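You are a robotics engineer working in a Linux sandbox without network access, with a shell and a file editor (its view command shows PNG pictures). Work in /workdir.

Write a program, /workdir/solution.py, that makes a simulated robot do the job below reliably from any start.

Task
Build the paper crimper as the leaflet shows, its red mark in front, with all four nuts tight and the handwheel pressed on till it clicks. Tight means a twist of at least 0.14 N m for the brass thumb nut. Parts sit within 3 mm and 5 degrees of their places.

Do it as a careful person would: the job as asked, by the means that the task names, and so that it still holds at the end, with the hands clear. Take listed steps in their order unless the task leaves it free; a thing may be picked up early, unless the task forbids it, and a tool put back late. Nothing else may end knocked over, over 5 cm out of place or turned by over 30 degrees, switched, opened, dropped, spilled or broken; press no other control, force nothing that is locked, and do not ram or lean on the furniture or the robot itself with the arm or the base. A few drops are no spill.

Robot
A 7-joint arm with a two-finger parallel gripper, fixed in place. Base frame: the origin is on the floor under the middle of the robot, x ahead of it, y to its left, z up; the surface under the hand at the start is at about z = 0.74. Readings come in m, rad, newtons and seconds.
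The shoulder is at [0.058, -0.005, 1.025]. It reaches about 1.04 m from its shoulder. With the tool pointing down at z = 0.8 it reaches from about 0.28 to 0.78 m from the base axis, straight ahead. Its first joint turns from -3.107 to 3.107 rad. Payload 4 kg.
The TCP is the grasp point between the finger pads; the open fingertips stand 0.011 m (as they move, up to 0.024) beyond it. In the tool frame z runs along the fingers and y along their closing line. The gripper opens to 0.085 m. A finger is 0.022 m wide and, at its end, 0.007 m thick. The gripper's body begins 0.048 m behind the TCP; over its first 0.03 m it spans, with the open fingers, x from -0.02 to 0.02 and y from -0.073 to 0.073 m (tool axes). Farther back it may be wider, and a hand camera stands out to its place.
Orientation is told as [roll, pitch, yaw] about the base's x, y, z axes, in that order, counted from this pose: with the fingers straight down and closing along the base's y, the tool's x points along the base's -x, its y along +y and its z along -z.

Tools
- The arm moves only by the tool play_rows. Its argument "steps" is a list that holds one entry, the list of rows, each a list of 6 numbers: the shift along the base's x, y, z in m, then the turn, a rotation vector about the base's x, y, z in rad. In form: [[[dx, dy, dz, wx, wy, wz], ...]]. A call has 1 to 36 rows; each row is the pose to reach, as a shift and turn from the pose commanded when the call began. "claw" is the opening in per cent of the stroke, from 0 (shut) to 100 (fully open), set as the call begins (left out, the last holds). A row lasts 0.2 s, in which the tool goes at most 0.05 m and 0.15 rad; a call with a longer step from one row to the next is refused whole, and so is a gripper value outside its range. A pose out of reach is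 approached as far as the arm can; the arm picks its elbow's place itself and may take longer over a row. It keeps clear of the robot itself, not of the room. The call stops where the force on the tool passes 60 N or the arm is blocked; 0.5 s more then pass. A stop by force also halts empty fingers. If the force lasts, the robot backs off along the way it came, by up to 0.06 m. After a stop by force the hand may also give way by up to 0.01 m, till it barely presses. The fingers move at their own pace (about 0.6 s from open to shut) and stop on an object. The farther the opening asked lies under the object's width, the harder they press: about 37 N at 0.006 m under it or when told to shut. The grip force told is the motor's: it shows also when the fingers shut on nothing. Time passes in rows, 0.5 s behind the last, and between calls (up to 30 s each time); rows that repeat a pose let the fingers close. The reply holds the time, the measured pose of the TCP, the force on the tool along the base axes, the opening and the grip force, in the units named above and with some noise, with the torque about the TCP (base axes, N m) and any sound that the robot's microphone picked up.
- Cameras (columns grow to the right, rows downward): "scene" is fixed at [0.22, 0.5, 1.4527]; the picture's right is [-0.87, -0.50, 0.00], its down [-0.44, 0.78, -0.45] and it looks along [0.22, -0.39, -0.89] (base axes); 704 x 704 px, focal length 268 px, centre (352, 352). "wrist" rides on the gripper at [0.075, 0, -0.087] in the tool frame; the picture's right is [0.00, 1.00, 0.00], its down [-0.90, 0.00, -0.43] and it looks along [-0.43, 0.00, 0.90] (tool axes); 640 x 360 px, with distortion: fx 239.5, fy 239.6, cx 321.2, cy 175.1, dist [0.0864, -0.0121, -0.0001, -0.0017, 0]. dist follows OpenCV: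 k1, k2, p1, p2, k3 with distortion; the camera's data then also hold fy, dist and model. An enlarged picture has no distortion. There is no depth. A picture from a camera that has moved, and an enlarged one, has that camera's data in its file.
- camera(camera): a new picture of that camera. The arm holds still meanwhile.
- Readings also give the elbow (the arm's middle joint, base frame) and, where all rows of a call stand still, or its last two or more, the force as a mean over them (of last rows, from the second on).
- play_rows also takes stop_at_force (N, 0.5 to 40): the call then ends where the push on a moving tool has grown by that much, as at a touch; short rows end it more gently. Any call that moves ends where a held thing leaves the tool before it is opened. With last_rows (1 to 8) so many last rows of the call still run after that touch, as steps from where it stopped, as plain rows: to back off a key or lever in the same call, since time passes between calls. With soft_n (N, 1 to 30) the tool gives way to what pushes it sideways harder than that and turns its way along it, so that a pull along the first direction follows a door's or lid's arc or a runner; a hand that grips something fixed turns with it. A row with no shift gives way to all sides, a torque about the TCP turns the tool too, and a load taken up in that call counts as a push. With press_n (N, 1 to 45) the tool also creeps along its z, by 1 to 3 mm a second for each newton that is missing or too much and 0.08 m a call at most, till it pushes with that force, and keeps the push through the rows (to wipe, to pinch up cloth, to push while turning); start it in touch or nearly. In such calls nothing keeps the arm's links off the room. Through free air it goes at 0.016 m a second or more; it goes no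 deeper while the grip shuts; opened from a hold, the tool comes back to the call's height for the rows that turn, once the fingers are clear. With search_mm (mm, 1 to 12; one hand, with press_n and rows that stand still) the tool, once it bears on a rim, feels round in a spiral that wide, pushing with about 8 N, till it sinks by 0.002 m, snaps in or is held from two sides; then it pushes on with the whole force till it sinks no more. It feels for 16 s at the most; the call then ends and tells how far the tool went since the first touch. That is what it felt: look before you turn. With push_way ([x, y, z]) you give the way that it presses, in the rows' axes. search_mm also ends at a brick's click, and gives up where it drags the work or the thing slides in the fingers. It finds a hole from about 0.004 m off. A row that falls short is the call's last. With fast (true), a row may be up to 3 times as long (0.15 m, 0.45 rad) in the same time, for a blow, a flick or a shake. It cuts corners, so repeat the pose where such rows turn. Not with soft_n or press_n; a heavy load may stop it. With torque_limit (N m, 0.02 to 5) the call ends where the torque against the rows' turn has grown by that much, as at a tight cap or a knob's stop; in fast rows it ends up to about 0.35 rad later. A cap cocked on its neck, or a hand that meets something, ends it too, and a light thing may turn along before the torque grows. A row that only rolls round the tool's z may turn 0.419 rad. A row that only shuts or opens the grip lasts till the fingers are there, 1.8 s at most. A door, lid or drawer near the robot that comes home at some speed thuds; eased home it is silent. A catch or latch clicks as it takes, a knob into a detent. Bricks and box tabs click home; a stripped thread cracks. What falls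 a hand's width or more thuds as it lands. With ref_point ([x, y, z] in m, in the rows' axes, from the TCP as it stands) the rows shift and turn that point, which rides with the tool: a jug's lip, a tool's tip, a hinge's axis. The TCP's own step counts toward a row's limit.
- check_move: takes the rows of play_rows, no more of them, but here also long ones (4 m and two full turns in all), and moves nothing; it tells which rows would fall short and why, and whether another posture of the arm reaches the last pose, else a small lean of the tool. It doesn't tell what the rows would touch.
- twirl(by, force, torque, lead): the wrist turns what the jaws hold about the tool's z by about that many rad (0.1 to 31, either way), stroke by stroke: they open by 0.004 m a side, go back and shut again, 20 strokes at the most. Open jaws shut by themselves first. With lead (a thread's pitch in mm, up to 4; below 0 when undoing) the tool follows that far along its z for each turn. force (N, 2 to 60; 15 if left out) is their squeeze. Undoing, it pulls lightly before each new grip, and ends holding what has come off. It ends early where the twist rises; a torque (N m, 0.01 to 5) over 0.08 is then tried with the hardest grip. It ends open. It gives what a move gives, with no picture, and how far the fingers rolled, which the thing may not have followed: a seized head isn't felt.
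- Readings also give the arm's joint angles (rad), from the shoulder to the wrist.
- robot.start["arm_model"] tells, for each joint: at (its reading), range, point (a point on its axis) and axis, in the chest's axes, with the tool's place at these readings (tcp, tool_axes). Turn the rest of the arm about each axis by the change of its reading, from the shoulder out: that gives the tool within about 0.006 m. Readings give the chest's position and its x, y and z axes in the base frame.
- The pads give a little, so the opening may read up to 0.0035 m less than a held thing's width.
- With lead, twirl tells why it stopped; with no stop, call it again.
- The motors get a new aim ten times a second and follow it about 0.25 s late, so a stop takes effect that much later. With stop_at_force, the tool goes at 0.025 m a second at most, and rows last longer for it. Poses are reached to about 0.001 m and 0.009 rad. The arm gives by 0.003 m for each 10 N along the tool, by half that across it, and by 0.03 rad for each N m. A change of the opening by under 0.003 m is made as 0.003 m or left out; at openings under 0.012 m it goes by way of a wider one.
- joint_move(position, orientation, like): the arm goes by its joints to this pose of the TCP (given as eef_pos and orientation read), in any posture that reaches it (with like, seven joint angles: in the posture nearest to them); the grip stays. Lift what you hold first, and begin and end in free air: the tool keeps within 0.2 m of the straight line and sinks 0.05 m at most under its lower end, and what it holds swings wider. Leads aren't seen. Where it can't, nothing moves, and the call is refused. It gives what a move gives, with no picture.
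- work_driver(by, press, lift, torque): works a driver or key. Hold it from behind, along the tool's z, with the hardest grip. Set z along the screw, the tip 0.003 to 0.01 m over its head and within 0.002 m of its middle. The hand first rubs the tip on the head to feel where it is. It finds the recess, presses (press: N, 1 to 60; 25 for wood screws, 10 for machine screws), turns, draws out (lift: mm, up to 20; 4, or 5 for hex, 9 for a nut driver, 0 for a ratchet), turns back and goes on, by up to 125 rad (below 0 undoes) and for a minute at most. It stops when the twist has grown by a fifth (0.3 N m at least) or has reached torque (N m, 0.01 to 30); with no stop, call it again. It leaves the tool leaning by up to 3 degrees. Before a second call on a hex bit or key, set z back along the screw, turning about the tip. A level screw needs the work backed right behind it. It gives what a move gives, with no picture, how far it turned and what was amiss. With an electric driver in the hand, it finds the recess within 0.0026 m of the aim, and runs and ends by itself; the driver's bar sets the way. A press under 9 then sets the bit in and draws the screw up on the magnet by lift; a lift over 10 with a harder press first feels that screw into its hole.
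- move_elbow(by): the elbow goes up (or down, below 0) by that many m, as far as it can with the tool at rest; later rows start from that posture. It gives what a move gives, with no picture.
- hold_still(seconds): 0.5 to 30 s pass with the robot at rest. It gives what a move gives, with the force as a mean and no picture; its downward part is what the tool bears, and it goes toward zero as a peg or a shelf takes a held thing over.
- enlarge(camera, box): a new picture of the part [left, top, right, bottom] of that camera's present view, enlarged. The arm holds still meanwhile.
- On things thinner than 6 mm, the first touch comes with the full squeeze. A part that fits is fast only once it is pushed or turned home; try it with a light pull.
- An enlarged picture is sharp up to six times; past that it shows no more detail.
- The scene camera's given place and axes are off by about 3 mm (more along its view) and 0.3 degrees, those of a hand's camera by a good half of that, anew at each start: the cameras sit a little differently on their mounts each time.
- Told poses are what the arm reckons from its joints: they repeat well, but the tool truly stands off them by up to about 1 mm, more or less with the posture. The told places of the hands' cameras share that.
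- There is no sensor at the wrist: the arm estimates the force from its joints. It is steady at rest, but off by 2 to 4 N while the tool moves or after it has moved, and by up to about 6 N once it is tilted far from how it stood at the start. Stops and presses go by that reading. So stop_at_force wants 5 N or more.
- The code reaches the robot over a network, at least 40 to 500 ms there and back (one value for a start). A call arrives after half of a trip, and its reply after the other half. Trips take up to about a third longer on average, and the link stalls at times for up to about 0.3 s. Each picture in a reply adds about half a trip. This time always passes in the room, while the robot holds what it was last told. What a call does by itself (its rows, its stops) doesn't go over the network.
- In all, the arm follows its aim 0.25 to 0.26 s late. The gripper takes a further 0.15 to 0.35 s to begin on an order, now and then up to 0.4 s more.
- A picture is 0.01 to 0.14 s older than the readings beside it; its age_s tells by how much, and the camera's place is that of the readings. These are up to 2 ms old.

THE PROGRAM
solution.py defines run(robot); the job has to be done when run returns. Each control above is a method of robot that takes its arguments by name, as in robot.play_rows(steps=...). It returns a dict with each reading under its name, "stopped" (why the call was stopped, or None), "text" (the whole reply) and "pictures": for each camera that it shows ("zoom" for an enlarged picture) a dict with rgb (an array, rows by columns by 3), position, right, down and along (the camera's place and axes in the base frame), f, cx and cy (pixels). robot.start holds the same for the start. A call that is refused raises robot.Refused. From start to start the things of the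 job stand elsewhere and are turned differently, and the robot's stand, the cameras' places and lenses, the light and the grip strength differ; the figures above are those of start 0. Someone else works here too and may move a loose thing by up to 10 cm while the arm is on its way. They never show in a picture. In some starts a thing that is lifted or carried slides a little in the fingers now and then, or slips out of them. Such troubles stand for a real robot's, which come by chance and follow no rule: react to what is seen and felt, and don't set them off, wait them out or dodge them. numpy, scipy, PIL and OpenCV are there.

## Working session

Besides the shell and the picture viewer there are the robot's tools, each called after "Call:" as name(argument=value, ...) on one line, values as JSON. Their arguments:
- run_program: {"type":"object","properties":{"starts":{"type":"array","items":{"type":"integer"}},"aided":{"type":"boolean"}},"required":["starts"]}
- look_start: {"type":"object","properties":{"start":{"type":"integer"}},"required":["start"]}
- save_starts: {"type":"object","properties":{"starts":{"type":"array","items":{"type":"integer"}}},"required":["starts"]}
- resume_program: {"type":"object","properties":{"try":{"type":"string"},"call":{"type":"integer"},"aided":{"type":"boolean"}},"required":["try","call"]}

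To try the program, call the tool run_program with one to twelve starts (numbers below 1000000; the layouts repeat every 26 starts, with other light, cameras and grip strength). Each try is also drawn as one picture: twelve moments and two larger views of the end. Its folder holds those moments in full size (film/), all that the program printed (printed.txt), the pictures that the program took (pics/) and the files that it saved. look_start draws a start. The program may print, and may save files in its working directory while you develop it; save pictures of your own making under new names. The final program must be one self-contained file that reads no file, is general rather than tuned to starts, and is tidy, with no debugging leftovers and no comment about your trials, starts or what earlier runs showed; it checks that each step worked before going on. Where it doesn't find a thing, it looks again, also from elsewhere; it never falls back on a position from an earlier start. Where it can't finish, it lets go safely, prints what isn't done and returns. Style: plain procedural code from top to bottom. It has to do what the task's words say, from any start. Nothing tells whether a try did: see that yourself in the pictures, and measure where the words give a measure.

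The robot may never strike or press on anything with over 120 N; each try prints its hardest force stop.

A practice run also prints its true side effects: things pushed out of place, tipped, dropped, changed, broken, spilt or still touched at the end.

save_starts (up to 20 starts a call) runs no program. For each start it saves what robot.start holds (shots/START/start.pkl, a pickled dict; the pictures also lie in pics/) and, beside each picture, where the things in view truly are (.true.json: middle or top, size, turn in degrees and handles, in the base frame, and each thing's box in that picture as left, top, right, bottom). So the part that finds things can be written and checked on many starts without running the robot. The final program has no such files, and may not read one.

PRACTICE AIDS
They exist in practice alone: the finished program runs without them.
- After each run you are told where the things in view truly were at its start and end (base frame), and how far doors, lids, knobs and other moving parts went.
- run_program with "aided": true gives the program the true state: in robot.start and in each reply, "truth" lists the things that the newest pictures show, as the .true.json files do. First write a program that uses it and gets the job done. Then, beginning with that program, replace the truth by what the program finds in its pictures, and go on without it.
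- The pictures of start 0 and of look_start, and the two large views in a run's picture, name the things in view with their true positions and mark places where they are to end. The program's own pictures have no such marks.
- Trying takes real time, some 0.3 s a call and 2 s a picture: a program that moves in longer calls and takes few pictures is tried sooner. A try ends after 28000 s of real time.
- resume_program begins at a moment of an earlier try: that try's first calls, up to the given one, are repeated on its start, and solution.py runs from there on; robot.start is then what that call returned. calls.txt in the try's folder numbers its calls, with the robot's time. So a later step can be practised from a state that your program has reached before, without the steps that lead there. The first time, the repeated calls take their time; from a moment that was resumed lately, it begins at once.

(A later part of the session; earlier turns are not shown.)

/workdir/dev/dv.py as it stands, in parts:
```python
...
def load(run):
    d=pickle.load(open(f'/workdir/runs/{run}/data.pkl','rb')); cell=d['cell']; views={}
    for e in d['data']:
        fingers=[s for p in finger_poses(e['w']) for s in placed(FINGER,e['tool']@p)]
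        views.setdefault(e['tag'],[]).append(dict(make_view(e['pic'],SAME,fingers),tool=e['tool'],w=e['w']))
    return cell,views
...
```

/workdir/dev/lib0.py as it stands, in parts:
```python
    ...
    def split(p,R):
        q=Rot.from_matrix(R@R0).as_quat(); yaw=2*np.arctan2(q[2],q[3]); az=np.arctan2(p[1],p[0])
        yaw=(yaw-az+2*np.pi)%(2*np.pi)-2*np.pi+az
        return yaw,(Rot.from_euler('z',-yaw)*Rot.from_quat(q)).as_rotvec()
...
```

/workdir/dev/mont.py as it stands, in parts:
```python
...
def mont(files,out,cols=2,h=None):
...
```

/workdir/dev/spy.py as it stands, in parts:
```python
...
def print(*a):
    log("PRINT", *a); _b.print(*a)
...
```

```bash
cd /workdir; cat > /tmp/chk.py <<'E'
import ast,builtins,dis,types,importlib.util,re
spec=importlib.util.spec_from_file_location('s','/workdir/solution.py'); m=importlib.util.module_from_spec(spec); spec.loader.exec_module(m)
src=open('/workdir/solution.py').read(); used=set()
def walk(c):
    for i in dis.get_instructions(c):
        if i.opname in('LOAD_GLOBAL','LOAD_NAME'):
            used.add(i.argval)
            if not hasattr(m,i.argval) and not hasattr(builtins,i.argval): print('undefined',i.argval,c.co_name)
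    for k in c.co_consts:
        if isinstance(k,types.CodeType): walk(k)
walk(compile(src,'s','exec'))
print('unused',[n for n in vars(m) if n not in used and not n.startswith('__')])
print('longest',max(map(len,src.splitlines())))
E
python3 /tmp/chk.py; rm -rf __pycache__; mkdir -p /tmp/src_028 && cp src/* /tmp/src_028/; cp solution.py /tmp/solution_028.py; md5sum solution.py
```

```text
unused ['run']
longest 141
4eb756d9d63215c6121dbcdb7b2fe9bc  solution.py
```

Call:
run_program(starts=[156,157,158,159,160,161,162,163,164,165,166,167])

```text
start 156: the program ran to its end; ended at 1857 s after 537 calls; force stops 0; side effects: none; picture: runs/028_start156/film.png
truly, at the start (base frame, m): crimper base middle [0.51, 0.336, 0.798], turned 145.0 degrees; bearing block middle [0.146, 0.441, 0.764], turned -162.0 degrees; bearing block middle [0.283, 0.604, 0.764], turned -102.0 degrees; bearing block middle [0.339, 0.53, 0.764], turned -45.0 degrees; bearing block middle [0.226, 0.533, 0.764], turned 138.0 degrees; silver fluted roller middle [0.399, 0.236, 0.765], turned 45.0 degrees; gold fluted roller middle [0.358, 0.186, 0.765], turned 45.0 degrees; feed table middle [0.289, 0.438, 0.768], turned -45.0 degrees; paper guide peg middle [0.494, 0.121, 0.761], turned 48.0 degrees; bearing cap middle [0.561, 0.179, 0.752], turned -65.0 degrees; feed table middle [0.231, 0.333, 0.768], turned 63.0 degrees; paper guide peg middle [0.545, 0.052, 0.761], turned -92.0 degrees; bearing cap middle [0.8, 0.149, 0.751], turned 134.0 degrees; brass thumb nut middle [0.692, 0.176, 0.753], turned -45.0 degrees; brass thumb nut middle [0.728, 0.141, 0.753], turned -45.0 degrees; brass thumb nut middle [0.634, 0.131, 0.753], turned -5.0 degrees
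truly, at the end (base frame, m): crimper base middle [0.51, 0.336, 0.798], turned 145.0 degrees; bearing block middle [0.572, 0.293, 0.778], turned 145.0 degrees; bearing block middle [0.449, 0.379, 0.778], turned -35.0 degrees; bearing block middle [0.572, 0.294, 0.81], turned -35.0 degrees; bearing block middle [0.449, 0.379, 0.81], turned 145.0 degrees; silver fluted roller middle [0.511, 0.336, 0.788], turned 55.0 degrees; gold fluted roller middle [0.501, 0.343, 0.82], turned -124.0 degrees; feed table middle [0.486, 0.3, 0.782], turned 145.0 degrees; paper guide peg middle [0.57, 0.349, 0.804], turned 80.0 degrees; bearing cap middle [0.449, 0.379, 0.83], turned -35.0 degrees; feed table middle [0.536, 0.372, 0.782], turned -35.0 degrees; paper guide peg middle [0.501, 0.397, 0.804], turned -75.0 degrees; bearing cap middle [0.573, 0.293, 0.83], turned 145.0 degrees; brass thumb nut middle [0.435, 0.359, 0.839], turned -27.0 degrees; brass thumb nut middle [0.462, 0.398, 0.839], turned -110.0 degrees; brass thumb nut middle [0.558, 0.274, 0.839], turned -101.0 degrees
The paper crimper is built.

start 157: the program ran to its end; ended at 1758 s after 534 calls; force stops 0; side effects: none; picture: runs/028_start157/film.png
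truly, at the start (base frame, m): crimper base middle [0.426, 0.454, 0.798], turned -43.0 degrees; bearing block middle [0.334, 0.622, 0.764], turned 139.0 degrees; bearing block middle [0.274, 0.65, 0.764], turned -78.0 degrees; bearing block middle [0.153, 0.672, 0.764], turned -35.0 degrees; bearing block middle [0.227, 0.49, 0.764], turned 180.0 degrees; silver fluted roller middle [0.341, 0.362, 0.765], turned 47.0 degrees; gold fluted roller middle [0.303, 0.31, 0.765], turned 47.0 degrees; feed table middle [0.226, 0.58, 0.768], turned 137.0 degrees; paper guide peg middle [0.454, 0.291, 0.761], turned 92.0 degrees; bearing cap middle [0.441, 0.148, 0.751], turned 135.0 degrees; feed table middle [0.138, 0.509, 0.768], turned 60.0 degrees; paper guide peg middle [0.516, 0.114, 0.761], turned 50.0 degrees; bearing cap middle [0.591, 0.385, 0.752], turned 30.0 degrees; brass thumb nut middle [0.637, 0.313, 0.753], turned -43.0 degrees; brass thumb nut middle [0.673, 0.279, 0.753], turned -43.0 degrees; brass thumb nut middle [0.607, 0.272, 0.753], turned 61.0 degrees
truly, at the end (base frame, m): crimper base middle [0.426, 0.453, 0.798], turned -43.0 degrees; bearing block middle [0.481, 0.401, 0.81], turned 137.0 degrees; bearing block middle [0.481, 0.402, 0.778], turned -43.0 degrees; bearing block middle [0.371, 0.504, 0.778], turned -43.0 degrees; bearing block middle [0.371, 0.504, 0.81], turned 137.0 degrees; silver fluted roller middle [0.427, 0.453, 0.788], turned 47.0 degrees; gold fluted roller middle [0.433, 0.445, 0.82], turned 47.0 degrees; feed table middle [0.456, 0.485, 0.782], turned 137.0 degrees; paper guide peg middle [0.427, 0.391, 0.804], turned 55.0 degrees; bearing cap middle [0.481, 0.401, 0.83], turned 137.0 degrees; feed table middle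 [0.396, 0.42, 0.782], turned 137.0 degrees; paper guide peg middle [0.365, 0.448, 0.804], turned 112.0 degrees; bearing cap middle [0.37, 0.504, 0.83], turned 137.0 degrees; brass thumb nut middle [0.464, 0.385, 0.839], turned -60.0 degrees; brass thumb nut middle [0.355, 0.487, 0.839], turned -55.0 degrees; brass thumb nut middle [0.497, 0.42, 0.839], turned 56.0 degrees
The paper crimper is built.

start 158: the program ran to its end; ended at 1980 s after 623 calls; force stops 0; side effects: none; picture: runs/028_start158/film.png
truly, at the start (base frame, m): crimper base middle [0.378, 0.505, 0.798], turned -44.0 degrees; bearing block middle [0.19, 0.499, 0.764], turned 136.0 degrees; bearing block middle [0.179, 0.607, 0.764], turned 1.0 degrees; bearing block middle [0.264, 0.752, 0.762], turned -50.0 degrees; bearing block middle [0.099, 0.708, 0.764], turned 67.0 degrees; silver fluted roller middle [0.292, 0.414, 0.765], turned 46.0 degrees; gold fluted roller middle [0.253, 0.363, 0.765], turned 46.0 degrees; feed table middle [0.178, 0.792, 0.768], turned -17.0 degrees; paper guide peg middle [0.388, 0.294, 0.761], turned -27.0 degrees; bearing cap middle [0.691, 0.329, 0.752], turned -73.0 degrees; feed table middle [0.119, 0.551, 0.768], turned -44.0 degrees; paper guide peg middle [0.392, 0.205, 0.761], turned -116.0 degrees; bearing cap middle [0.433, 0.355, 0.752], turned -175.0 degrees; brass thumb nut middle [0.587, 0.362, 0.753], turned -44.0 degrees; brass thumb nut middle [0.623, 0.327, 0.753], turned -44.0 degrees; brass thumb nut middle [0.546, 0.318, 0.753], turned -44.0 degrees
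truly, at the end (base frame, m): crimper base middle [0.379, 0.505, 0.798], turned -44.0 degrees; bearing block middle [0.325, 0.556, 0.81], turned 136.0 degrees; bearing block middle [0.325, 0.557, 0.778], turned -44.0 degrees; bearing block middle [0.433, 0.453, 0.81], turned 137.0 degrees; bearing block middle [0.433, 0.453, 0.778], turned -43.0 degrees; silver fluted roller middle [0.379, 0.505, 0.788], turned -134.0 degrees; gold fluted roller middle [0.387, 0.497, 0.82], turned 46.0 degrees; feed table middle [0.409, 0.537, 0.782], turned -44.0 degrees; paper guide peg middle [0.379, 0.444, 0.804], turned -63.0 degrees; bearing cap middle [0.325, 0.556, 0.83], turned -43.0 degrees; feed table middle [0.348, 0.473, 0.782], turned -44.0 degrees; paper guide peg middle [0.318, 0.502, 0.804], turned -83.0 degrees; bearing cap middle [0.433, 0.453, 0.83], turned 137.0 degrees; brass thumb nut middle [0.449, 0.47, 0.839], turned -63.0 degrees; brass thumb nut middle [0.416, 0.436, 0.839], turned -53.0 degrees; brass thumb nut middle [0.308, 0.539, 0.839], turned -30.0 degrees
The paper crimper is built.

start 159: the program ran to its end; ended at 1638 s after 503 calls; force stops 0; side effects: none; picture: runs/028_start159/film.png
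truly, at the start (base frame, m): crimper base middle [0.346, 0.466, 0.798], turned -45.0 degrees; bearing block middle [0.239, 0.595, 0.764], turned -160.0 degrees; bearing block middle [0.098, 0.643, 0.764], turned 50.0 degrees; bearing block middle [0.197, 0.671, 0.764], turned -45.0 degrees; bearing block middle [0.15, 0.578, 0.764], turned -69.0 degrees; silver fluted roller middle [0.257, 0.377, 0.765], turned 45.0 degrees; gold fluted roller middle [0.217, 0.327, 0.765], turned 45.0 degrees; feed table middle [0.183, 0.511, 0.768], turned 45.0 degrees; paper guide peg middle [0.385, 0.197, 0.761], turned 48.0 degrees; bearing cap middle [0.55, 0.4, 0.749], turned -145.0 degrees; feed table middle [0.009, 0.542, 0.768], turned 53.0 degrees; paper guide peg middle [0.383, 0.33, 0.761], turned -149.0 degrees; bearing cap middle [0.346, 0.162, 0.751], turned 76.0 degrees; brass thumb nut middle [0.551, 0.317, 0.753], turned -45.0 degrees; brass thumb nut middle [0.586, 0.282, 0.753], turned -45.0 degrees; brass thumb nut middle [0.508, 0.275, 0.753], turned -45.0 degrees
truly, at the end (base frame, m): crimper base middle [0.346, 0.466, 0.798], turned -45.0 degrees; bearing block middle [0.398, 0.413, 0.81], turned 135.0 degrees; bearing block middle [0.292, 0.519, 0.778], turned -45.0 degrees; bearing block middle [0.398, 0.413, 0.778], turned -45.0 degrees; bearing block middle [0.292, 0.519, 0.81], turned -45.0 degrees; silver fluted roller middle [0.345, 0.466, 0.788], turned 45.0 degrees; gold fluted roller middle [0.353, 0.458, 0.82], turned 45.0 degrees; feed table middle [0.376, 0.498, 0.782], turned 135.0 degrees; paper guide peg middle [0.343, 0.406, 0.804], turned 63.0 degrees; bearing cap middle [0.292, 0.519, 0.83], turned -45.0 degrees; feed table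 middle [0.314, 0.435, 0.782], turned 135.0 degrees; paper guide peg middle [0.284, 0.465, 0.804], turned 167.0 degrees; bearing cap middle [0.398, 0.413, 0.83], turned 134.0 degrees; brass thumb nut middle [0.416, 0.43, 0.839], turned -58.0 degrees; brass thumb nut middle [0.382, 0.396, 0.839], turned -62.0 degrees; brass thumb nut middle [0.31, 0.536, 0.839], turned -61.0 degrees
The paper crimper is built.

start 160: the program ran to its end; ended at 1741 s after 551 calls; force stops 0; side effects: none; picture: runs/028_start160/film.png
truly, at the start (base frame, m): crimper base middle [0.452, 0.431, 0.798], turned -45.0 degrees; bearing block middle [0.261, 0.59, 0.764], turned -77.0 degrees; bearing block middle [0.194, 0.4, 0.764], turned 94.0 degrees; bearing block middle [0.206, 0.71, 0.748], turned 12.0 degrees; bearing block middle [0.165, 0.545, 0.764], turned 62.0 degrees; silver fluted roller middle [0.363, 0.342, 0.765], turned 45.0 degrees; gold fluted roller middle [0.323, 0.292, 0.765], turned 45.0 degrees; feed table middle [0.329, 0.661, 0.768], turned 112.0 degrees; paper guide peg middle [0.733, 0.369, 0.747], turned -41.0 degrees; bearing cap middle [0.526, 0.307, 0.752], turned 100.0 degrees; feed table middle [0.129, 0.497, 0.768], turned 136.0 degrees; paper guide peg middle [0.725, 0.262, 0.761], turned -137.0 degrees; bearing cap middle [0.479, 0.123, 0.752], turned -171.0 degrees; brass thumb nut middle [0.657, 0.282, 0.753], turned -45.0 degrees; brass thumb nut middle [0.692, 0.247, 0.753], turned -45.0 degrees; brass thumb nut middle [0.614, 0.24, 0.753], turned -45.0 degrees
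truly, at the end (base frame, m): crimper base middle [0.452, 0.431, 0.798], turned -45.0 degrees; bearing block middle [0.399, 0.484, 0.778], turned -45.0 degrees; bearing block middle [0.505, 0.378, 0.778], turned 135.0 degrees; bearing block middle [0.505, 0.377, 0.81], turned -45.0 degrees; bearing block middle [0.399, 0.484, 0.81], turned -45.0 degrees; silver fluted roller middle [0.452, 0.431, 0.788], turned 45.0 degrees; gold fluted roller middle [0.46, 0.423, 0.82], turned 45.0 degrees; feed table middle [0.42, 0.399, 0.782], turned 135.0 degrees; paper guide peg middle [0.45, 0.37, 0.804], turned -40.0 degrees; bearing cap middle [0.398, 0.484, 0.83], turned -45.0 degrees; feed table middle [0.483, 0.462, 0.782], turned 135.0 degrees; paper guide peg middle [0.39, 0.428, 0.804], turned -141.0 degrees; bearing cap middle [0.505, 0.378, 0.83], turned 135.0 degrees; brass thumb nut middle [0.522, 0.394, 0.839], turned -64.0 degrees; brass thumb nut middle [0.488, 0.361, 0.839], turned -60.0 degrees; brass thumb nut middle [0.416, 0.501, 0.839], turned -7.0 degrees
The paper crimper is built.

start 161: the program ran to its end; ended at 1676 s after 495 calls; force stops 0; side effects: none; picture: runs/028_start161/film.png
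truly, at the start (base frame, m): crimper base middle [0.559, 0.429, 0.798], turned 141.0 degrees; bearing block middle [0.428, 0.669, 0.761], turned -112.0 degrees; bearing block middle [0.25, 0.432, 0.764], turned -128.0 degrees; bearing block middle [0.206, 0.585, 0.764], turned -43.0 degrees; bearing block middle [0.347, 0.622, 0.764], turned 23.0 degrees; silver fluted roller middle [0.434, 0.342, 0.765], turned 45.0 degrees; gold fluted roller middle [0.394, 0.292, 0.765], turned 45.0 degrees; feed table middle [0.278, 0.699, 0.767], turned 78.0 degrees; paper guide peg middle [0.423, 0.506, 0.761], turned -52.0 degrees; bearing cap middle [0.536, 0.257, 0.752], turned -28.0 degrees; feed table middle [0.264, 0.484, 0.768], turned -45.0 degrees; paper guide peg middle [0.542, 0.148, 0.761], turned 163.0 degrees; bearing cap middle [0.792, 0.281, 0.752], turned -141.0 degrees; brass thumb nut middle [0.728, 0.282, 0.753], turned -45.0 degrees; brass thumb nut middle [0.763, 0.247, 0.753], turned -45.0 degrees; brass thumb nut middle [0.685, 0.24, 0.753], turned -45.0 degrees
truly, at the end (base frame, m): crimper base middle [0.558, 0.428, 0.798], turned 141.0 degrees; bearing block middle [0.5, 0.476, 0.81], turned 141.0 degrees; bearing block middle [0.617, 0.382, 0.81], turned 141.0 degrees; bearing block middle [0.617, 0.382, 0.778], turned -39.0 degrees; bearing block middle [0.5, 0.476, 0.778], turned -39.0 degrees; silver fluted roller middle [0.559, 0.429, 0.788], turned -129.0 degrees; gold fluted roller middle [0.55, 0.436, 0.82], turned -129.0 degrees; feed table middle [0.586, 0.463, 0.782], turned -39.0 degrees; paper guide peg middle [0.618, 0.437, 0.804], turned 39.0 degrees; bearing cap middle [0.5, 0.476, 0.83], turned -39.0 degrees; feed table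 middle [0.531, 0.394, 0.782], turned 141.0 degrees; paper guide peg middle [0.553, 0.49, 0.804], turned 73.0 degrees; bearing cap middle [0.617, 0.381, 0.83], turned 141.0 degrees; brass thumb nut middle [0.632, 0.4, 0.839], turned -138.0 degrees; brass thumb nut middle [0.602, 0.363, 0.839], turned -106.0 degrees; brass thumb nut middle [0.485, 0.457, 0.839], turned -122.0 degrees
The paper crimper is built.

start 162: the program ran to its end; ended at 1746 s after 542 calls; force stops 0; side effects: none; picture: runs/028_start162/film.png
truly, at the start (base frame, m): crimper base middle [0.452, 0.36, 0.798], turned -45.0 degrees; bearing block middle [0.374, 0.494, 0.764], turned -45.0 degrees; bearing block middle [0.209, 0.313, 0.764], turned -174.0 degrees; bearing block middle [0.124, 0.48, 0.764], turned 166.0 degrees; bearing block middle [0.278, 0.655, 0.764], turned 165.0 degrees; silver fluted roller middle [0.363, 0.271, 0.765], turned 45.0 degrees; gold fluted roller middle [0.323, 0.221, 0.765], turned 45.0 degrees; feed table middle [0.254, 0.473, 0.768], turned -45.0 degrees; paper guide peg middle [0.488, 0.082, 0.761], turned 114.0 degrees; bearing cap middle [0.558, 0.252, 0.752], turned -20.0 degrees; feed table middle [0.203, 0.555, 0.768], turned -132.0 degrees; paper guide peg middle [0.546, 0.034, 0.761], turned 79.0 degrees; bearing cap middle [0.777, 0.176, 0.749], turned 112.0 degrees; brass thumb nut middle [0.657, 0.211, 0.753], turned -45.0 degrees; brass thumb nut middle [0.692, 0.176, 0.753], turned -45.0 degrees; brass thumb nut middle [0.614, 0.169, 0.753], turned -45.0 degrees
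truly, at the end (base frame, m): crimper base middle [0.452, 0.359, 0.798], turned -45.0 degrees; bearing block middle [0.399, 0.412, 0.778], turned -45.0 degrees; bearing block middle [0.505, 0.306, 0.81], turned 135.0 degrees; bearing block middle [0.399, 0.412, 0.81], turned 135.0 degrees; bearing block middle [0.505, 0.306, 0.778], turned 135.0 degrees; silver fluted roller middle [0.452, 0.359, 0.788], turned 45.0 degrees; gold fluted roller middle [0.46, 0.351, 0.82], turned 45.0 degrees; feed table middle [0.421, 0.328, 0.782], turned 135.0 degrees; paper guide peg middle [0.451, 0.298, 0.804], turned 167.0 degrees; bearing cap middle [0.505, 0.306, 0.83], turned -45.0 degrees; feed table middle [0.483, 0.39, 0.782], turned 135.0 degrees; paper guide peg middle [0.392, 0.358, 0.804], turned 68.0 degrees; bearing cap middle [0.399, 0.413, 0.83], turned 135.0 degrees; brass thumb nut middle [0.522, 0.323, 0.839], turned -50.0 degrees; brass thumb nut middle [0.488, 0.289, 0.839], turned -71.0 degrees; brass thumb nut middle [0.382, 0.395, 0.839], turned -43.0 degrees
The paper crimper is built.

start 163: the program ran to its end; ended at 1779 s after 554 calls; force stops 0; side effects: none; picture: runs/028_start163/film.png
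truly, at the start (base frame, m): crimper base middle [0.452, 0.431, 0.798], turned -45.0 degrees; bearing block middle [0.417, 0.602, 0.763], turned 81.0 degrees; bearing block middle [0.331, 0.56, 0.764], turned -101.0 degrees; bearing block middle [0.291, 0.704, 0.764], turned 110.0 degrees; bearing block middle [0.185, 0.622, 0.764], turned -1.0 degrees; silver fluted roller middle [0.363, 0.342, 0.765], turned 45.0 degrees; gold fluted roller middle [0.323, 0.292, 0.765], turned 45.0 degrees; feed table middle [0.254, 0.544, 0.768], turned -45.0 degrees; paper guide peg middle [0.532, 0.299, 0.761], turned -39.0 degrees; bearing cap middle [0.769, 0.241, 0.748], turned -48.0 degrees; feed table middle [0.158, 0.528, 0.768], turned -51.0 degrees; paper guide peg middle [0.627, 0.301, 0.761], turned 127.0 degrees; bearing cap middle [0.477, 0.097, 0.75], turned 81.0 degrees; brass thumb nut middle [0.657, 0.282, 0.753], turned -45.0 degrees; brass thumb nut middle [0.692, 0.247, 0.753], turned -45.0 degrees; brass thumb nut middle [0.626, 0.252, 0.753], turned 42.0 degrees
truly, at the end (base frame, m): crimper base middle [0.452, 0.431, 0.798], turned -45.0 degrees; bearing block middle [0.506, 0.378, 0.778], turned -45.0 degrees; bearing block middle [0.4, 0.484, 0.81], turned -45.0 degrees; bearing block middle [0.399, 0.484, 0.778], turned 135.0 degrees; bearing block middle [0.505, 0.378, 0.81], turned -45.0 degrees; gold fluted roller middle [0.46, 0.423, 0.82], turned 45.0 degrees; feed table middle [0.484, 0.462, 0.782], turned -45.0 degrees; paper guide peg middle [0.45, 0.369, 0.804], turned -115.0 degrees; bearing cap middle [0.399, 0.484, 0.83], turned 135.0 degrees; feed table middle [0.421, 0.399, 0.782], turned -45.0 degrees; paper guide peg middle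 [0.392, 0.429, 0.804], turned 146.0 degrees; bearing cap middle [0.505, 0.378, 0.83], turned -46.0 degrees; brass thumb nut middle [0.488, 0.361, 0.839], turned -58.0 degrees; brass thumb nut middle [0.416, 0.501, 0.839], turned -61.0 degrees; brass thumb nut middle [0.522, 0.394, 0.839], turned 19.0 degrees; brass thumb nut middle [0.382, 0.467, 0.839], turned -16.0 degrees
The paper crimper is built.

start 164: the program ran to its end; ended at 1624 s after 498 calls; force stops 0; side effects: none; picture: runs/028_start164/film.png
truly, at the start (base frame, m): crimper base middle [0.418, 0.454, 0.798], turned -43.0 degrees; bearing block middle [0.214, 0.76, 0.763], turned -148.0 degrees; bearing block middle [0.302, 0.665, 0.764], turned 48.0 degrees; bearing block middle [0.181, 0.422, 0.764], turned 162.0 degrees; bearing block middle [0.164, 0.692, 0.764], turned 164.0 degrees; silver fluted roller middle [0.332, 0.363, 0.765], turned 47.0 degrees; gold fluted roller middle [0.294, 0.311, 0.765], turned 47.0 degrees; feed table middle [0.311, 0.557, 0.768], turned -133.0 degrees; paper guide peg middle [0.424, 0.217, 0.761], turned -174.0 degrees; bearing cap middle [0.728, 0.282, 0.752], turned -123.0 degrees; feed table middle [0.125, 0.52, 0.768], turned -44.0 degrees; paper guide peg middle [0.585, 0.344, 0.761], turned 77.0 degrees; bearing cap middle [0.47, 0.306, 0.752], turned -13.0 degrees; brass thumb nut middle [0.628, 0.313, 0.753], turned -43.0 degrees; brass thumb nut middle [0.664, 0.278, 0.753], turned -43.0 degrees; brass thumb nut middle [0.587, 0.269, 0.753], turned -43.0 degrees
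truly, at the end (base frame, m): crimper base middle [0.418, 0.454, 0.798], turned -43.0 degrees; bearing block middle [0.473, 0.403, 0.778], turned -43.0 degrees; bearing block middle [0.363, 0.505, 0.81], turned -43.0 degrees; bearing block middle [0.473, 0.403, 0.81], turned 137.0 degrees; bearing block middle [0.364, 0.506, 0.778], turned 137.0 degrees; gold fluted roller middle [0.426, 0.447, 0.82], turned 47.0 degrees; feed table middle [0.388, 0.422, 0.782], turned -43.0 degrees; paper guide peg middle [0.419, 0.393, 0.804], turned -130.0 degrees; bearing cap middle [0.473, 0.403, 0.83], turned 137.0 degrees; feed table middle [0.449, 0.486, 0.782], turned -43.0 degrees; paper guide peg middle [0.358, 0.45, 0.804], turned 107.0 degrees; bearing cap middle [0.363, 0.506, 0.83], turned 137.0 degrees; brass thumb nut middle [0.38, 0.523, 0.839], turned -6.0 degrees; brass thumb nut middle [0.347, 0.488, 0.839], turned -55.0 degrees; brass thumb nut middle [0.489, 0.421, 0.839], turned -63.0 degrees; brass thumb nut middle [0.456, 0.386, 0.839], turned -59.0 degrees
The paper crimper is built.

start 165: the program ran to its end; ended at 2126 s after 649 calls; force stops 0; side effects: none; picture: runs/028_start165/film.png
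truly, at the start (base frame, m): crimper base middle [0.487, 0.395, 0.798], turned -45.0 degrees; bearing block middle [0.324, 0.485, 0.764], turned 156.0 degrees; bearing block middle [0.374, 0.565, 0.764], turned -45.0 degrees; bearing block middle [0.26, 0.514, 0.764], turned 103.0 degrees; bearing block middle [0.278, 0.697, 0.762], turned 29.0 degrees; silver fluted roller middle [0.399, 0.307, 0.765], turned 45.0 degrees; gold fluted roller middle [0.358, 0.257, 0.765], turned 45.0 degrees; feed table middle [0.177, 0.576, 0.768], turned 80.0 degrees; paper guide peg middle [0.528, 0.09, 0.761], turned -19.0 degrees; bearing cap middle [0.58, 0.267, 0.752], turned -126.0 degrees; feed table middle [0.17, 0.419, 0.768], turned 153.0 degrees; paper guide peg middle [0.476, 0.125, 0.761], turned 101.0 degrees; bearing cap middle [0.718, 0.279, 0.752], turned 60.0 degrees; brass thumb nut middle [0.692, 0.247, 0.753], turned -45.0 degrees; brass thumb nut middle [0.728, 0.211, 0.753], turned -45.0 degrees; brass thumb nut middle [0.65, 0.204, 0.753], turned -45.0 degrees
truly, at the end (base frame, m): crimper base middle [0.488, 0.396, 0.798], turned -45.0 degrees; bearing block middle [0.541, 0.342, 0.81], turned 135.0 degrees; bearing block middle [0.435, 0.449, 0.81], turned -45.0 degrees; bearing block middle [0.541, 0.343, 0.778], turned 135.0 degrees; bearing block middle [0.435, 0.449, 0.778], turned -45.0 degrees; gold fluted roller middle [0.495, 0.388, 0.82], turned 45.0 degrees; feed table middle [0.457, 0.365, 0.782], turned -45.0 degrees; paper guide peg middle [0.487, 0.335, 0.804], turned -26.0 degrees; bearing cap middle [0.434, 0.448, 0.83], turned -45.0 degrees; feed table middle [0.52, 0.427, 0.782], turned -45.0 degrees; paper guide peg middle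 [0.428, 0.394, 0.804], turned 120.0 degrees; bearing cap middle [0.541, 0.342, 0.83], turned -45.0 degrees; brass thumb nut middle [0.558, 0.359, 0.839], turned -58.0 degrees; brass thumb nut middle [0.452, 0.466, 0.839], turned 48.0 degrees; brass thumb nut middle [0.418, 0.432, 0.839], turned -55.0 degrees; brass thumb nut middle [0.524, 0.326, 0.839], turned -12.0 degrees
The paper crimper is built.

start 166: the program ran to its end; ended at 1848 s after 555 calls; force stops 0; side effects: none; picture: runs/028_start166/film.png
truly, at the start (base frame, m): crimper base middle [0.487, 0.537, 0.798], turned -45.0 degrees; bearing block middle [0.4, 0.647, 0.764], turned -24.0 degrees; bearing block middle [0.26, 0.707, 0.764], turned 67.0 degrees; bearing block middle [0.204, 0.513, 0.763], turned -30.0 degrees; bearing block middle [0.173, 0.685, 0.764], turned 121.0 degrees; silver fluted roller middle [0.399, 0.448, 0.765], turned 45.0 degrees; gold fluted roller middle [0.358, 0.398, 0.765], turned 45.0 degrees; feed table middle [0.319, 0.8, 0.768], turned 128.0 degrees; paper guide peg middle [0.579, 0.422, 0.761], turned 63.0 degrees; bearing cap middle [0.452, 0.265, 0.749], turned -127.0 degrees; feed table middle [0.141, 0.605, 0.768], turned 134.0 degrees; paper guide peg middle [0.557, 0.269, 0.761], turned -59.0 degrees; bearing cap middle [0.531, 0.388, 0.752], turned 160.0 degrees; brass thumb nut middle [0.692, 0.388, 0.753], turned -45.0 degrees; brass thumb nut middle [0.728, 0.353, 0.753], turned -45.0 degrees; brass thumb nut middle [0.65, 0.346, 0.753], turned -45.0 degrees
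truly, at the end (base frame, m): crimper base middle [0.487, 0.537, 0.798], turned -45.0 degrees; bearing block middle [0.541, 0.484, 0.778], turned 135.0 degrees; bearing block middle [0.434, 0.59, 0.81], turned 135.0 degrees; bearing block middle [0.434, 0.591, 0.778], turned -45.0 degrees; bearing block middle [0.54, 0.484, 0.81], turned 135.0 degrees; silver fluted roller middle [0.488, 0.537, 0.788], turned 45.0 degrees; gold fluted roller middle [0.494, 0.529, 0.82], turned 45.0 degrees; feed table middle [0.455, 0.506, 0.782], turned 135.0 degrees; paper guide peg middle [0.425, 0.535, 0.804], turned 164.0 degrees; bearing cap middle [0.434, 0.59, 0.83], turned 135.0 degrees; feed table middle [0.518, 0.568, 0.782], turned 135.0 degrees; paper guide peg middle [0.485, 0.476, 0.804], turned -23.0 degrees; bearing cap middle [0.54, 0.484, 0.83], turned -45.0 degrees; brass thumb nut middle [0.451, 0.607, 0.839], turned -67.0 degrees; brass thumb nut middle [0.557, 0.501, 0.839], turned -29.0 degrees; brass thumb nut middle [0.417, 0.573, 0.839], turned -68.0 degrees
The paper crimper is built.

start 167: the program ran to its end; ended at 1595 s after 491 calls; force stops 0; side effects: none; picture: runs/028_start167/film.png
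truly, at the start (base frame, m): crimper base middle [0.487, 0.466, 0.798], turned -45.0 degrees; bearing block middle [0.303, 0.786, 0.756], turned 73.0 degrees; bearing block middle [0.345, 0.628, 0.764], turned 135.0 degrees; bearing block middle [0.346, 0.525, 0.764], turned 114.0 degrees; bearing block middle [0.295, 0.68, 0.764], turned -180.0 degrees; silver fluted roller middle [0.399, 0.377, 0.765], turned 45.0 degrees; gold fluted roller middle [0.358, 0.327, 0.765], turned 45.0 degrees; feed table middle [0.239, 0.621, 0.768], turned 138.0 degrees; paper guide peg middle [0.692, 0.4, 0.753], turned -17.0 degrees; bearing cap middle [0.78, 0.285, 0.752], turned -43.0 degrees; feed table middle [0.159, 0.538, 0.768], turned 72.0 degrees; paper guide peg middle [0.566, 0.122, 0.761], turned -94.0 degrees; bearing cap middle [0.515, 0.295, 0.752], turned 131.0 degrees; brass thumb nut middle [0.692, 0.343, 0.753], turned -6.0 degrees; brass thumb nut middle [0.728, 0.282, 0.753], turned -45.0 degrees; brass thumb nut middle [0.65, 0.275, 0.753], turned -45.0 degrees
truly, at the end (base frame, m): crimper base middle [0.487, 0.466, 0.798], turned -45.0 degrees; bearing block middle [0.541, 0.412, 0.778], turned -45.0 degrees; bearing block middle [0.434, 0.518, 0.81], turned 135.0 degrees; bearing block middle [0.54, 0.412, 0.81], turned 135.0 degrees; bearing block middle [0.434, 0.519, 0.778], turned 135.0 degrees; gold fluted roller middle [0.495, 0.457, 0.82], turned 45.0 degrees; feed table middle [0.519, 0.497, 0.782], turned 135.0 degrees; paper guide peg middle [0.426, 0.464, 0.804], turned 16.0 degrees; bearing cap middle [0.54, 0.412, 0.83], turned -45.0 degrees; feed table middle [0.455, 0.435, 0.782], turned 135.0 degrees; paper guide peg middle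 [0.485, 0.404, 0.804], turned -160.0 degrees; bearing cap middle [0.434, 0.519, 0.83], turned 135.0 degrees; brass thumb nut middle [0.451, 0.536, 0.839], turned -23.0 degrees; brass thumb nut middle [0.417, 0.502, 0.839], turned -59.0 degrees; brass thumb nut middle [0.557, 0.429, 0.839], turned -73.0 degrees; brass thumb nut middle [0.523, 0.395, 0.839], turned -73.0 degrees
The paper crimper is built.
```

```bash
cd /workdir; ls runs/028_start156 runs/028_start156/film; ls runs/028_start156/pics | wc -l; head -c 1500 runs/028_start156/calls.txt; echo; tail -n 8 runs/028_start156/calls.txt | cut -c1-400; cat runs/028_start156/printed.txt
```

```text
runs/028_start156:
calls.txt
film
film.png
pics
printed.txt
solution.py

runs/028_start156/film:
00_0s.png
01_38s.png
02_106s.png
03_158s.png
04_230s.png
05_343s.png
06_532s.png
07_738s.png
08_1119s.png
09_1366s.png
10_1658s.png
11_1857s.png
262
1 0.2 s camera
2 7.2 s play_rows
3 7.5 s enlarge
4 11.2 s play_rows
5 11.5 s enlarge
6 15.3 s play_rows
7 15.6 s enlarge
8 19.9 s play_rows
9 20.2 s enlarge
10 25.7 s play_rows
11 26.0 s enlarge
12 29.1 s play_rows
13 29.4 s enlarge
14 32.0 s play_rows
15 32.2 s enlarge
16 35.2 s play_rows
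17 35.5 s enlarge
18 38.5 s play_rows
19 38.8 s enlarge
20 41.3 s play_rows
21 41.6 s enlarge
22 74.4 s play_rows
23 74.7 s enlarge
24 78.2 s play_rows
25 81.5 s play_rows
26 81.8 s enlarge
27 83.7 s play_rows
28 85.2 s play_rows
29 86.5 s play_rows
30 87.9 s play_rows
31 89.5 s play_rows
32 93.3 s play_rows
33 93.6 s enlarge
34 95.6 s play_rows
35 95.9 s enlarge
36 98.5 s play_rows
37 99.8 s play_rows
38 102.8 s play_rows
39 105.6 s play_rows
40 113.6 s play_rows
41 115.1 s play_rows
42 119.2 s play_rows
43 122.0 s play_rows
44 123.4 s play_rows
45 125.4 s play_rows
46 126.8 s play_rows
47 127.1 s enlarge
48 132.4 s play_rows
49 132.7 s enlarge
50 137.2 s play_rows
51 140.6 s play_rows
52 140.9 s enlarge
53 142.8 s play_rows
54 144.4 s play_rows
55 145.9 s play_rows
56 147.5 s play_rows
57 149.1 s play_rows
58 152.8 s play_rows
59 153.0 s enlarge
60 155.2 s play_rows
61 155.5 s enlarge
62 158.1 s play_rows
63 159.3 s play_rows
64 162.3 s play_rows
65 164.5 s play_rows
66 168.7 s play_rows
67 171.6 s play_rows
68 173.0 s play_rows
69 175.0 s play_rows
70 176.4 s play_rows
71 176.7 s enlarge
72 181.1 s play_rows
73 181.5 s enlarge
74 186.6 s play_rows
75 189.9 s play_rows
76 190.2 s enlarge

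530 1845.8 s play_rows
531 1849.1 s play_rows
532 1850.5 s play_rows
533 1852.5 s play_rows
534 1853.7 s play_rows
535 1854.0 s enlarge
536 1855.7 s play_rows
537 1856.9 s play_rows
The paper crimper is built.
```

View /workdir/runs/028_start156/film.png

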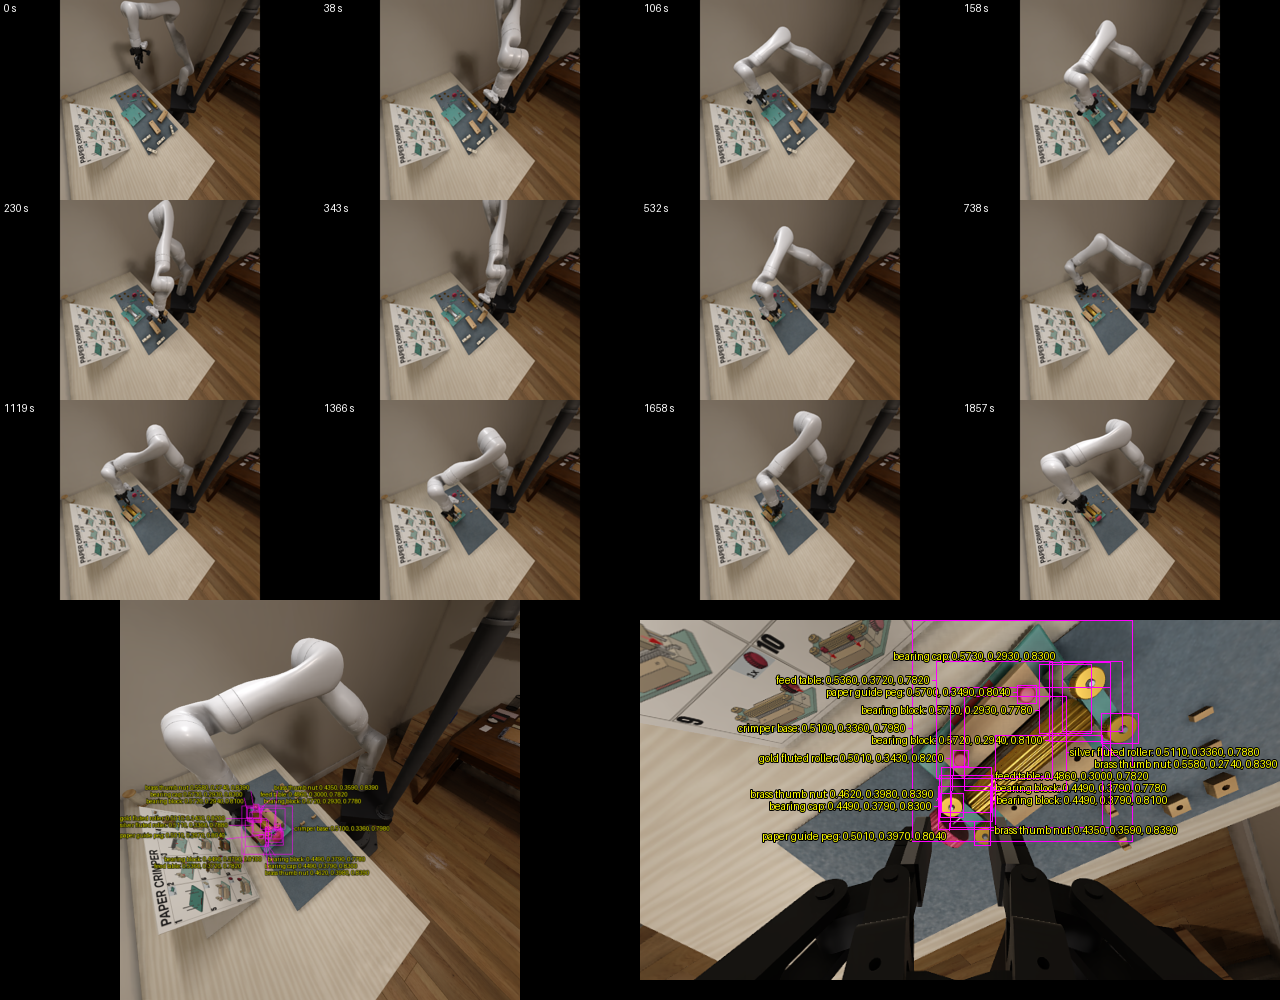

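```bash
cd /workdir; ls runs/028_start156/pics | tail -32; cat dev/mont.py; for s in $(seq 156 167); do echo -n "$s: "; awk '{print $4}' runs/028_start$s/calls.txt | sort | uniq -c | tr '\n' ' '; echo; done
```

```text
528_zoom.json
528_zoom.png
538_zoom.json
538_zoom.png
540_zoom.json
540_zoom.png
543_zoom.json
543_zoom.png
550_zoom.json
550_zoom.png
551_zoom.json
551_zoom.png
553_zoom.json
553_zoom.png
555_zoom.json
555_zoom.png
564_zoom.json
564_zoom.png
566_zoom.json
566_zoom.png
569_zoom.json
569_zoom.png
576_zoom.json
576_zoom.png
577_zoom.json
577_zoom.png
579_zoom.json
579_zoom.png
582_zoom.json
582_zoom.png
591_zoom.json
591_zoom.png
import sys,cv2,numpy as np
def mont(files,out,cols=2,h=None):
    ims=[cv2.imread(f) if isinstance(f,str) else f for f in files]
    if h: ims=[cv2.resize(i,(int(i.shape[1]*h/i.shape[0]),h),interpolation=cv2.INTER_AREA) for i in ims]
    H=max(i.shape[0] for i in ims);W=max(i.shape[1] for i in ims)
    rows=(len(ims)+cols-1)//cols
    o=np.zeros((rows*H,cols*W,3),np.uint8)
    for k,i in enumerate(ims):
        y,x=k//cols*H,k%cols*W; o[y:y+i.shape[0],x:x+i.shape[1]]=i
        if isinstance(files[k],str): cv2.putText(o,files[k].split('/')[-1][:-4],(x+4,y+14),0,0.45,(0,255,255),1)
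    cv2.imwrite(out,o)
if __name__=='__main__':
    mont(sys.argv[4:],sys.argv[1],int(sys.argv[2]),int(sys.argv[3]) or None)
156:       1 camera     128 enlarge     388 play_rows      20 twirl 
157:       1 camera     127 enlarge     386 play_rows      20 twirl 
158:       1 camera     151 enlarge     451 play_rows      20 twirl 
159:       1 camera     114 enlarge     368 play_rows      20 twirl 
160:       1 camera     120 enlarge     410 play_rows      20 twirl 
161:       1 camera     111 enlarge     363 play_rows      20 twirl 
162:       1 camera     132 enlarge     389 play_rows      20 twirl 
163:       1 camera     130 enlarge     403 play_rows      20 twirl 
164:       1 camera     112 enlarge     365 play_rows      20 twirl 
165:       1 camera     164 enlarge     464 play_rows      20 twirl 
166:       1 camera     130 enlarge     404 play_rows      20 twirl 
167:       1 camera     109 enlarge     361 play_rows      20 twirl 
```

```bash
cd /workdir; cat > /tmp/m2.py <<'E'
import sys,glob,cv2; sys.path.insert(0,'/workdir/dev')
from mont import mont
run=sys.argv[1]; fs=[]
for d in sorted(glob.glob(f'/workdir/runs/{run}_start*')):
    s=d.split('start')[-1]; ps=sorted(glob.glob(d+'/pics/*_zoom.png'))
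    for k in map(int,sys.argv[2].split(',')):
        im=cv2.imread(ps[k]); cv2.putText(im,f'{s} {k}',(6,30),0,1,(0,255,255),2); fs.append(im)
mont(fs,'/tmp/a.png',int(sys.argv[3]),int(sys.argv[4]))
E
python3 - <<'E'
import glob,sys; sys.path.insert(0,'/workdir/dev')
from mont import mont
mont(sorted(glob.glob('/workdir/runs/028_start156/pics/*_zoom.png'))[-20:],'/tmp/a.png',5,170)
E
```

```text
(no output)
```

View /tmp/a.png

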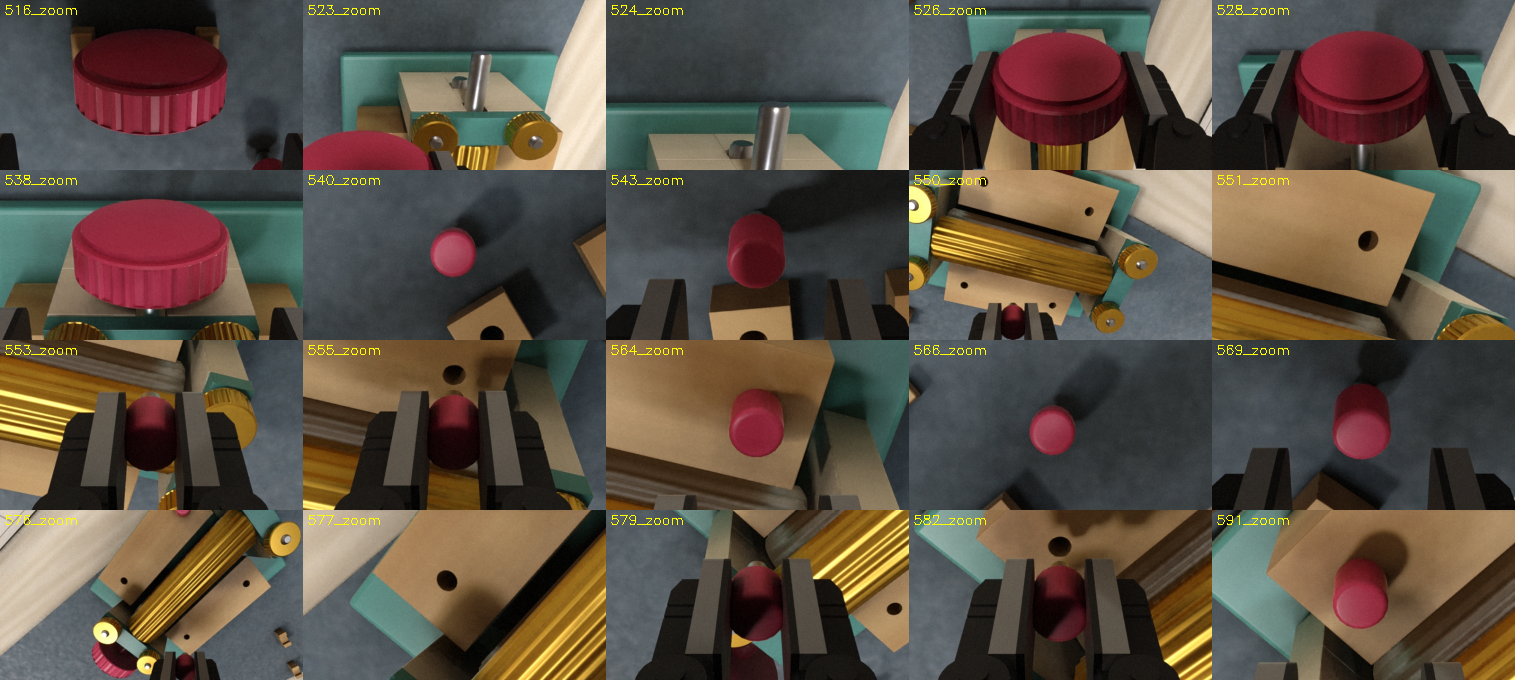

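```bash
cd /workdir; python3 /tmp/m2.py 028 -15,-5 6 150
```

```text
(no output)
```

View /tmp/a.png

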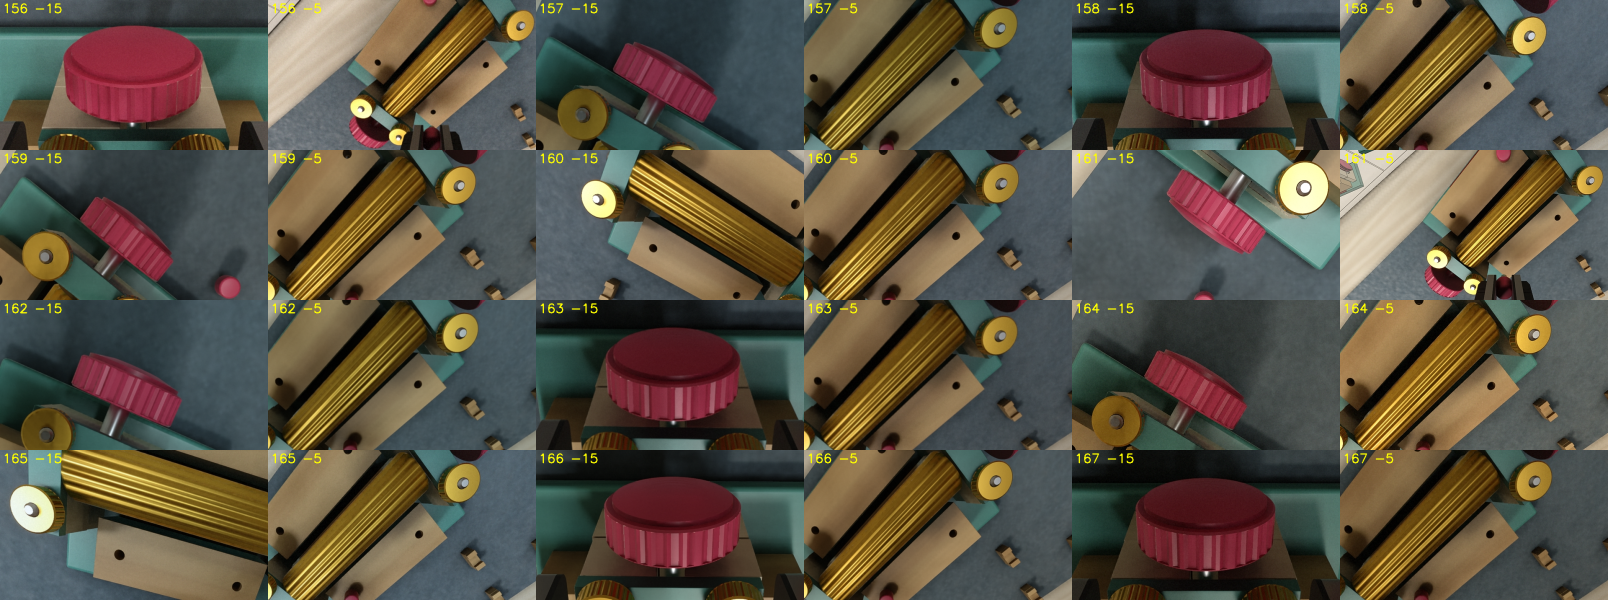

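```bash
cd /workdir; cat runs/028_start156/pics/591_zoom.json | head -c 600; echo; python3 - <<'E'
import glob,json
for d in sorted(glob.glob('/workdir/runs/028_start*')):
    js=sorted(glob.glob(d+'/pics/*_zoom.json')); fs=[json.load(open(j)) for j in js]
    key=lambda c:(round(c['f'],1),round(c['cx'],1),round(c['cy'],1))
    wide=[key(c)==key(fs[0]) for c in fs]
    runs=[];i=0
    while i<len(wide):
        if wide[i]:
            j=i
            while j<len(wide) and wide[j]: j+=1
            runs.append((i,j-i)); i=j
        else: i+=1
    print(d[-3:],len(js),runs)
E
```

```text
{"position": [0.5773, 0.4107, 0.9724], "right": [0.1779, -0.9841, -0.0013], "down": [-0.8849, -0.1606, 0.4372], "along": [-0.4304, -0.0767, -0.8994], "f": 1433.2, "cx": 317.7, "cy": 197.3, "age_s": 0.123}
156 128 [(0, 3), (4, 6), (28, 2), (36, 6)]
157 127 [(0, 3), (4, 6), (79, 2), (87, 6)]
158 151 [(0, 3), (4, 6), (17, 2), (27, 2), (35, 6), (72, 2)]
159 114 [(0, 3), (4, 6)]
160 120 [(0, 3), (4, 6)]
161 111 [(0, 3), (4, 6)]
162 132 [(0, 3), (4, 6), (61, 2), (72, 2), (80, 6)]
163 130 [(0, 3), (4, 6), (59, 2), (67, 6)]
164 112 [(0, 3), (4, 6)]
165 164 [(0, 3), (4, 6), (67, 2), (75, 6), (89, 2), (97, 6), (133, 2), (141, 6)]
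166 130 [(0, 3), (4, 6), (71, 2), (79, 6)]
167 109 [(0, 3), (4, 6)]
```

```bash
cd /workdir; cat > /tmp/m3.py <<'E'
import sys,glob,cv2; sys.path.insert(0,'/workdir/dev')
from mont import mont
run=sys.argv[1]; fs=[]
for a in sys.argv[2:]:
    s,n=a.split(':'); n=int(n); ps=sorted(glob.glob(f'/workdir/runs/{run}_start{s}/pics/*_zoom.png'))
    for k in (n-4,n-3,n-2,n-1,n,n+7):
        im=cv2.imread(ps[k]); cv2.putText(im,f'{s} #{k} {ps[k][-12:-9]}',(6,30),0,1,(0,255,255),2); fs.append(im)
mont(fs,'/tmp/a.png',6,150)
E
python3 /tmp/m3.py 028 156:28 157:79 158:17 158:27 158:72 162:61 162:72 163:59 165:67 165:89 165:133 166:71
```

```text
(no output)
```

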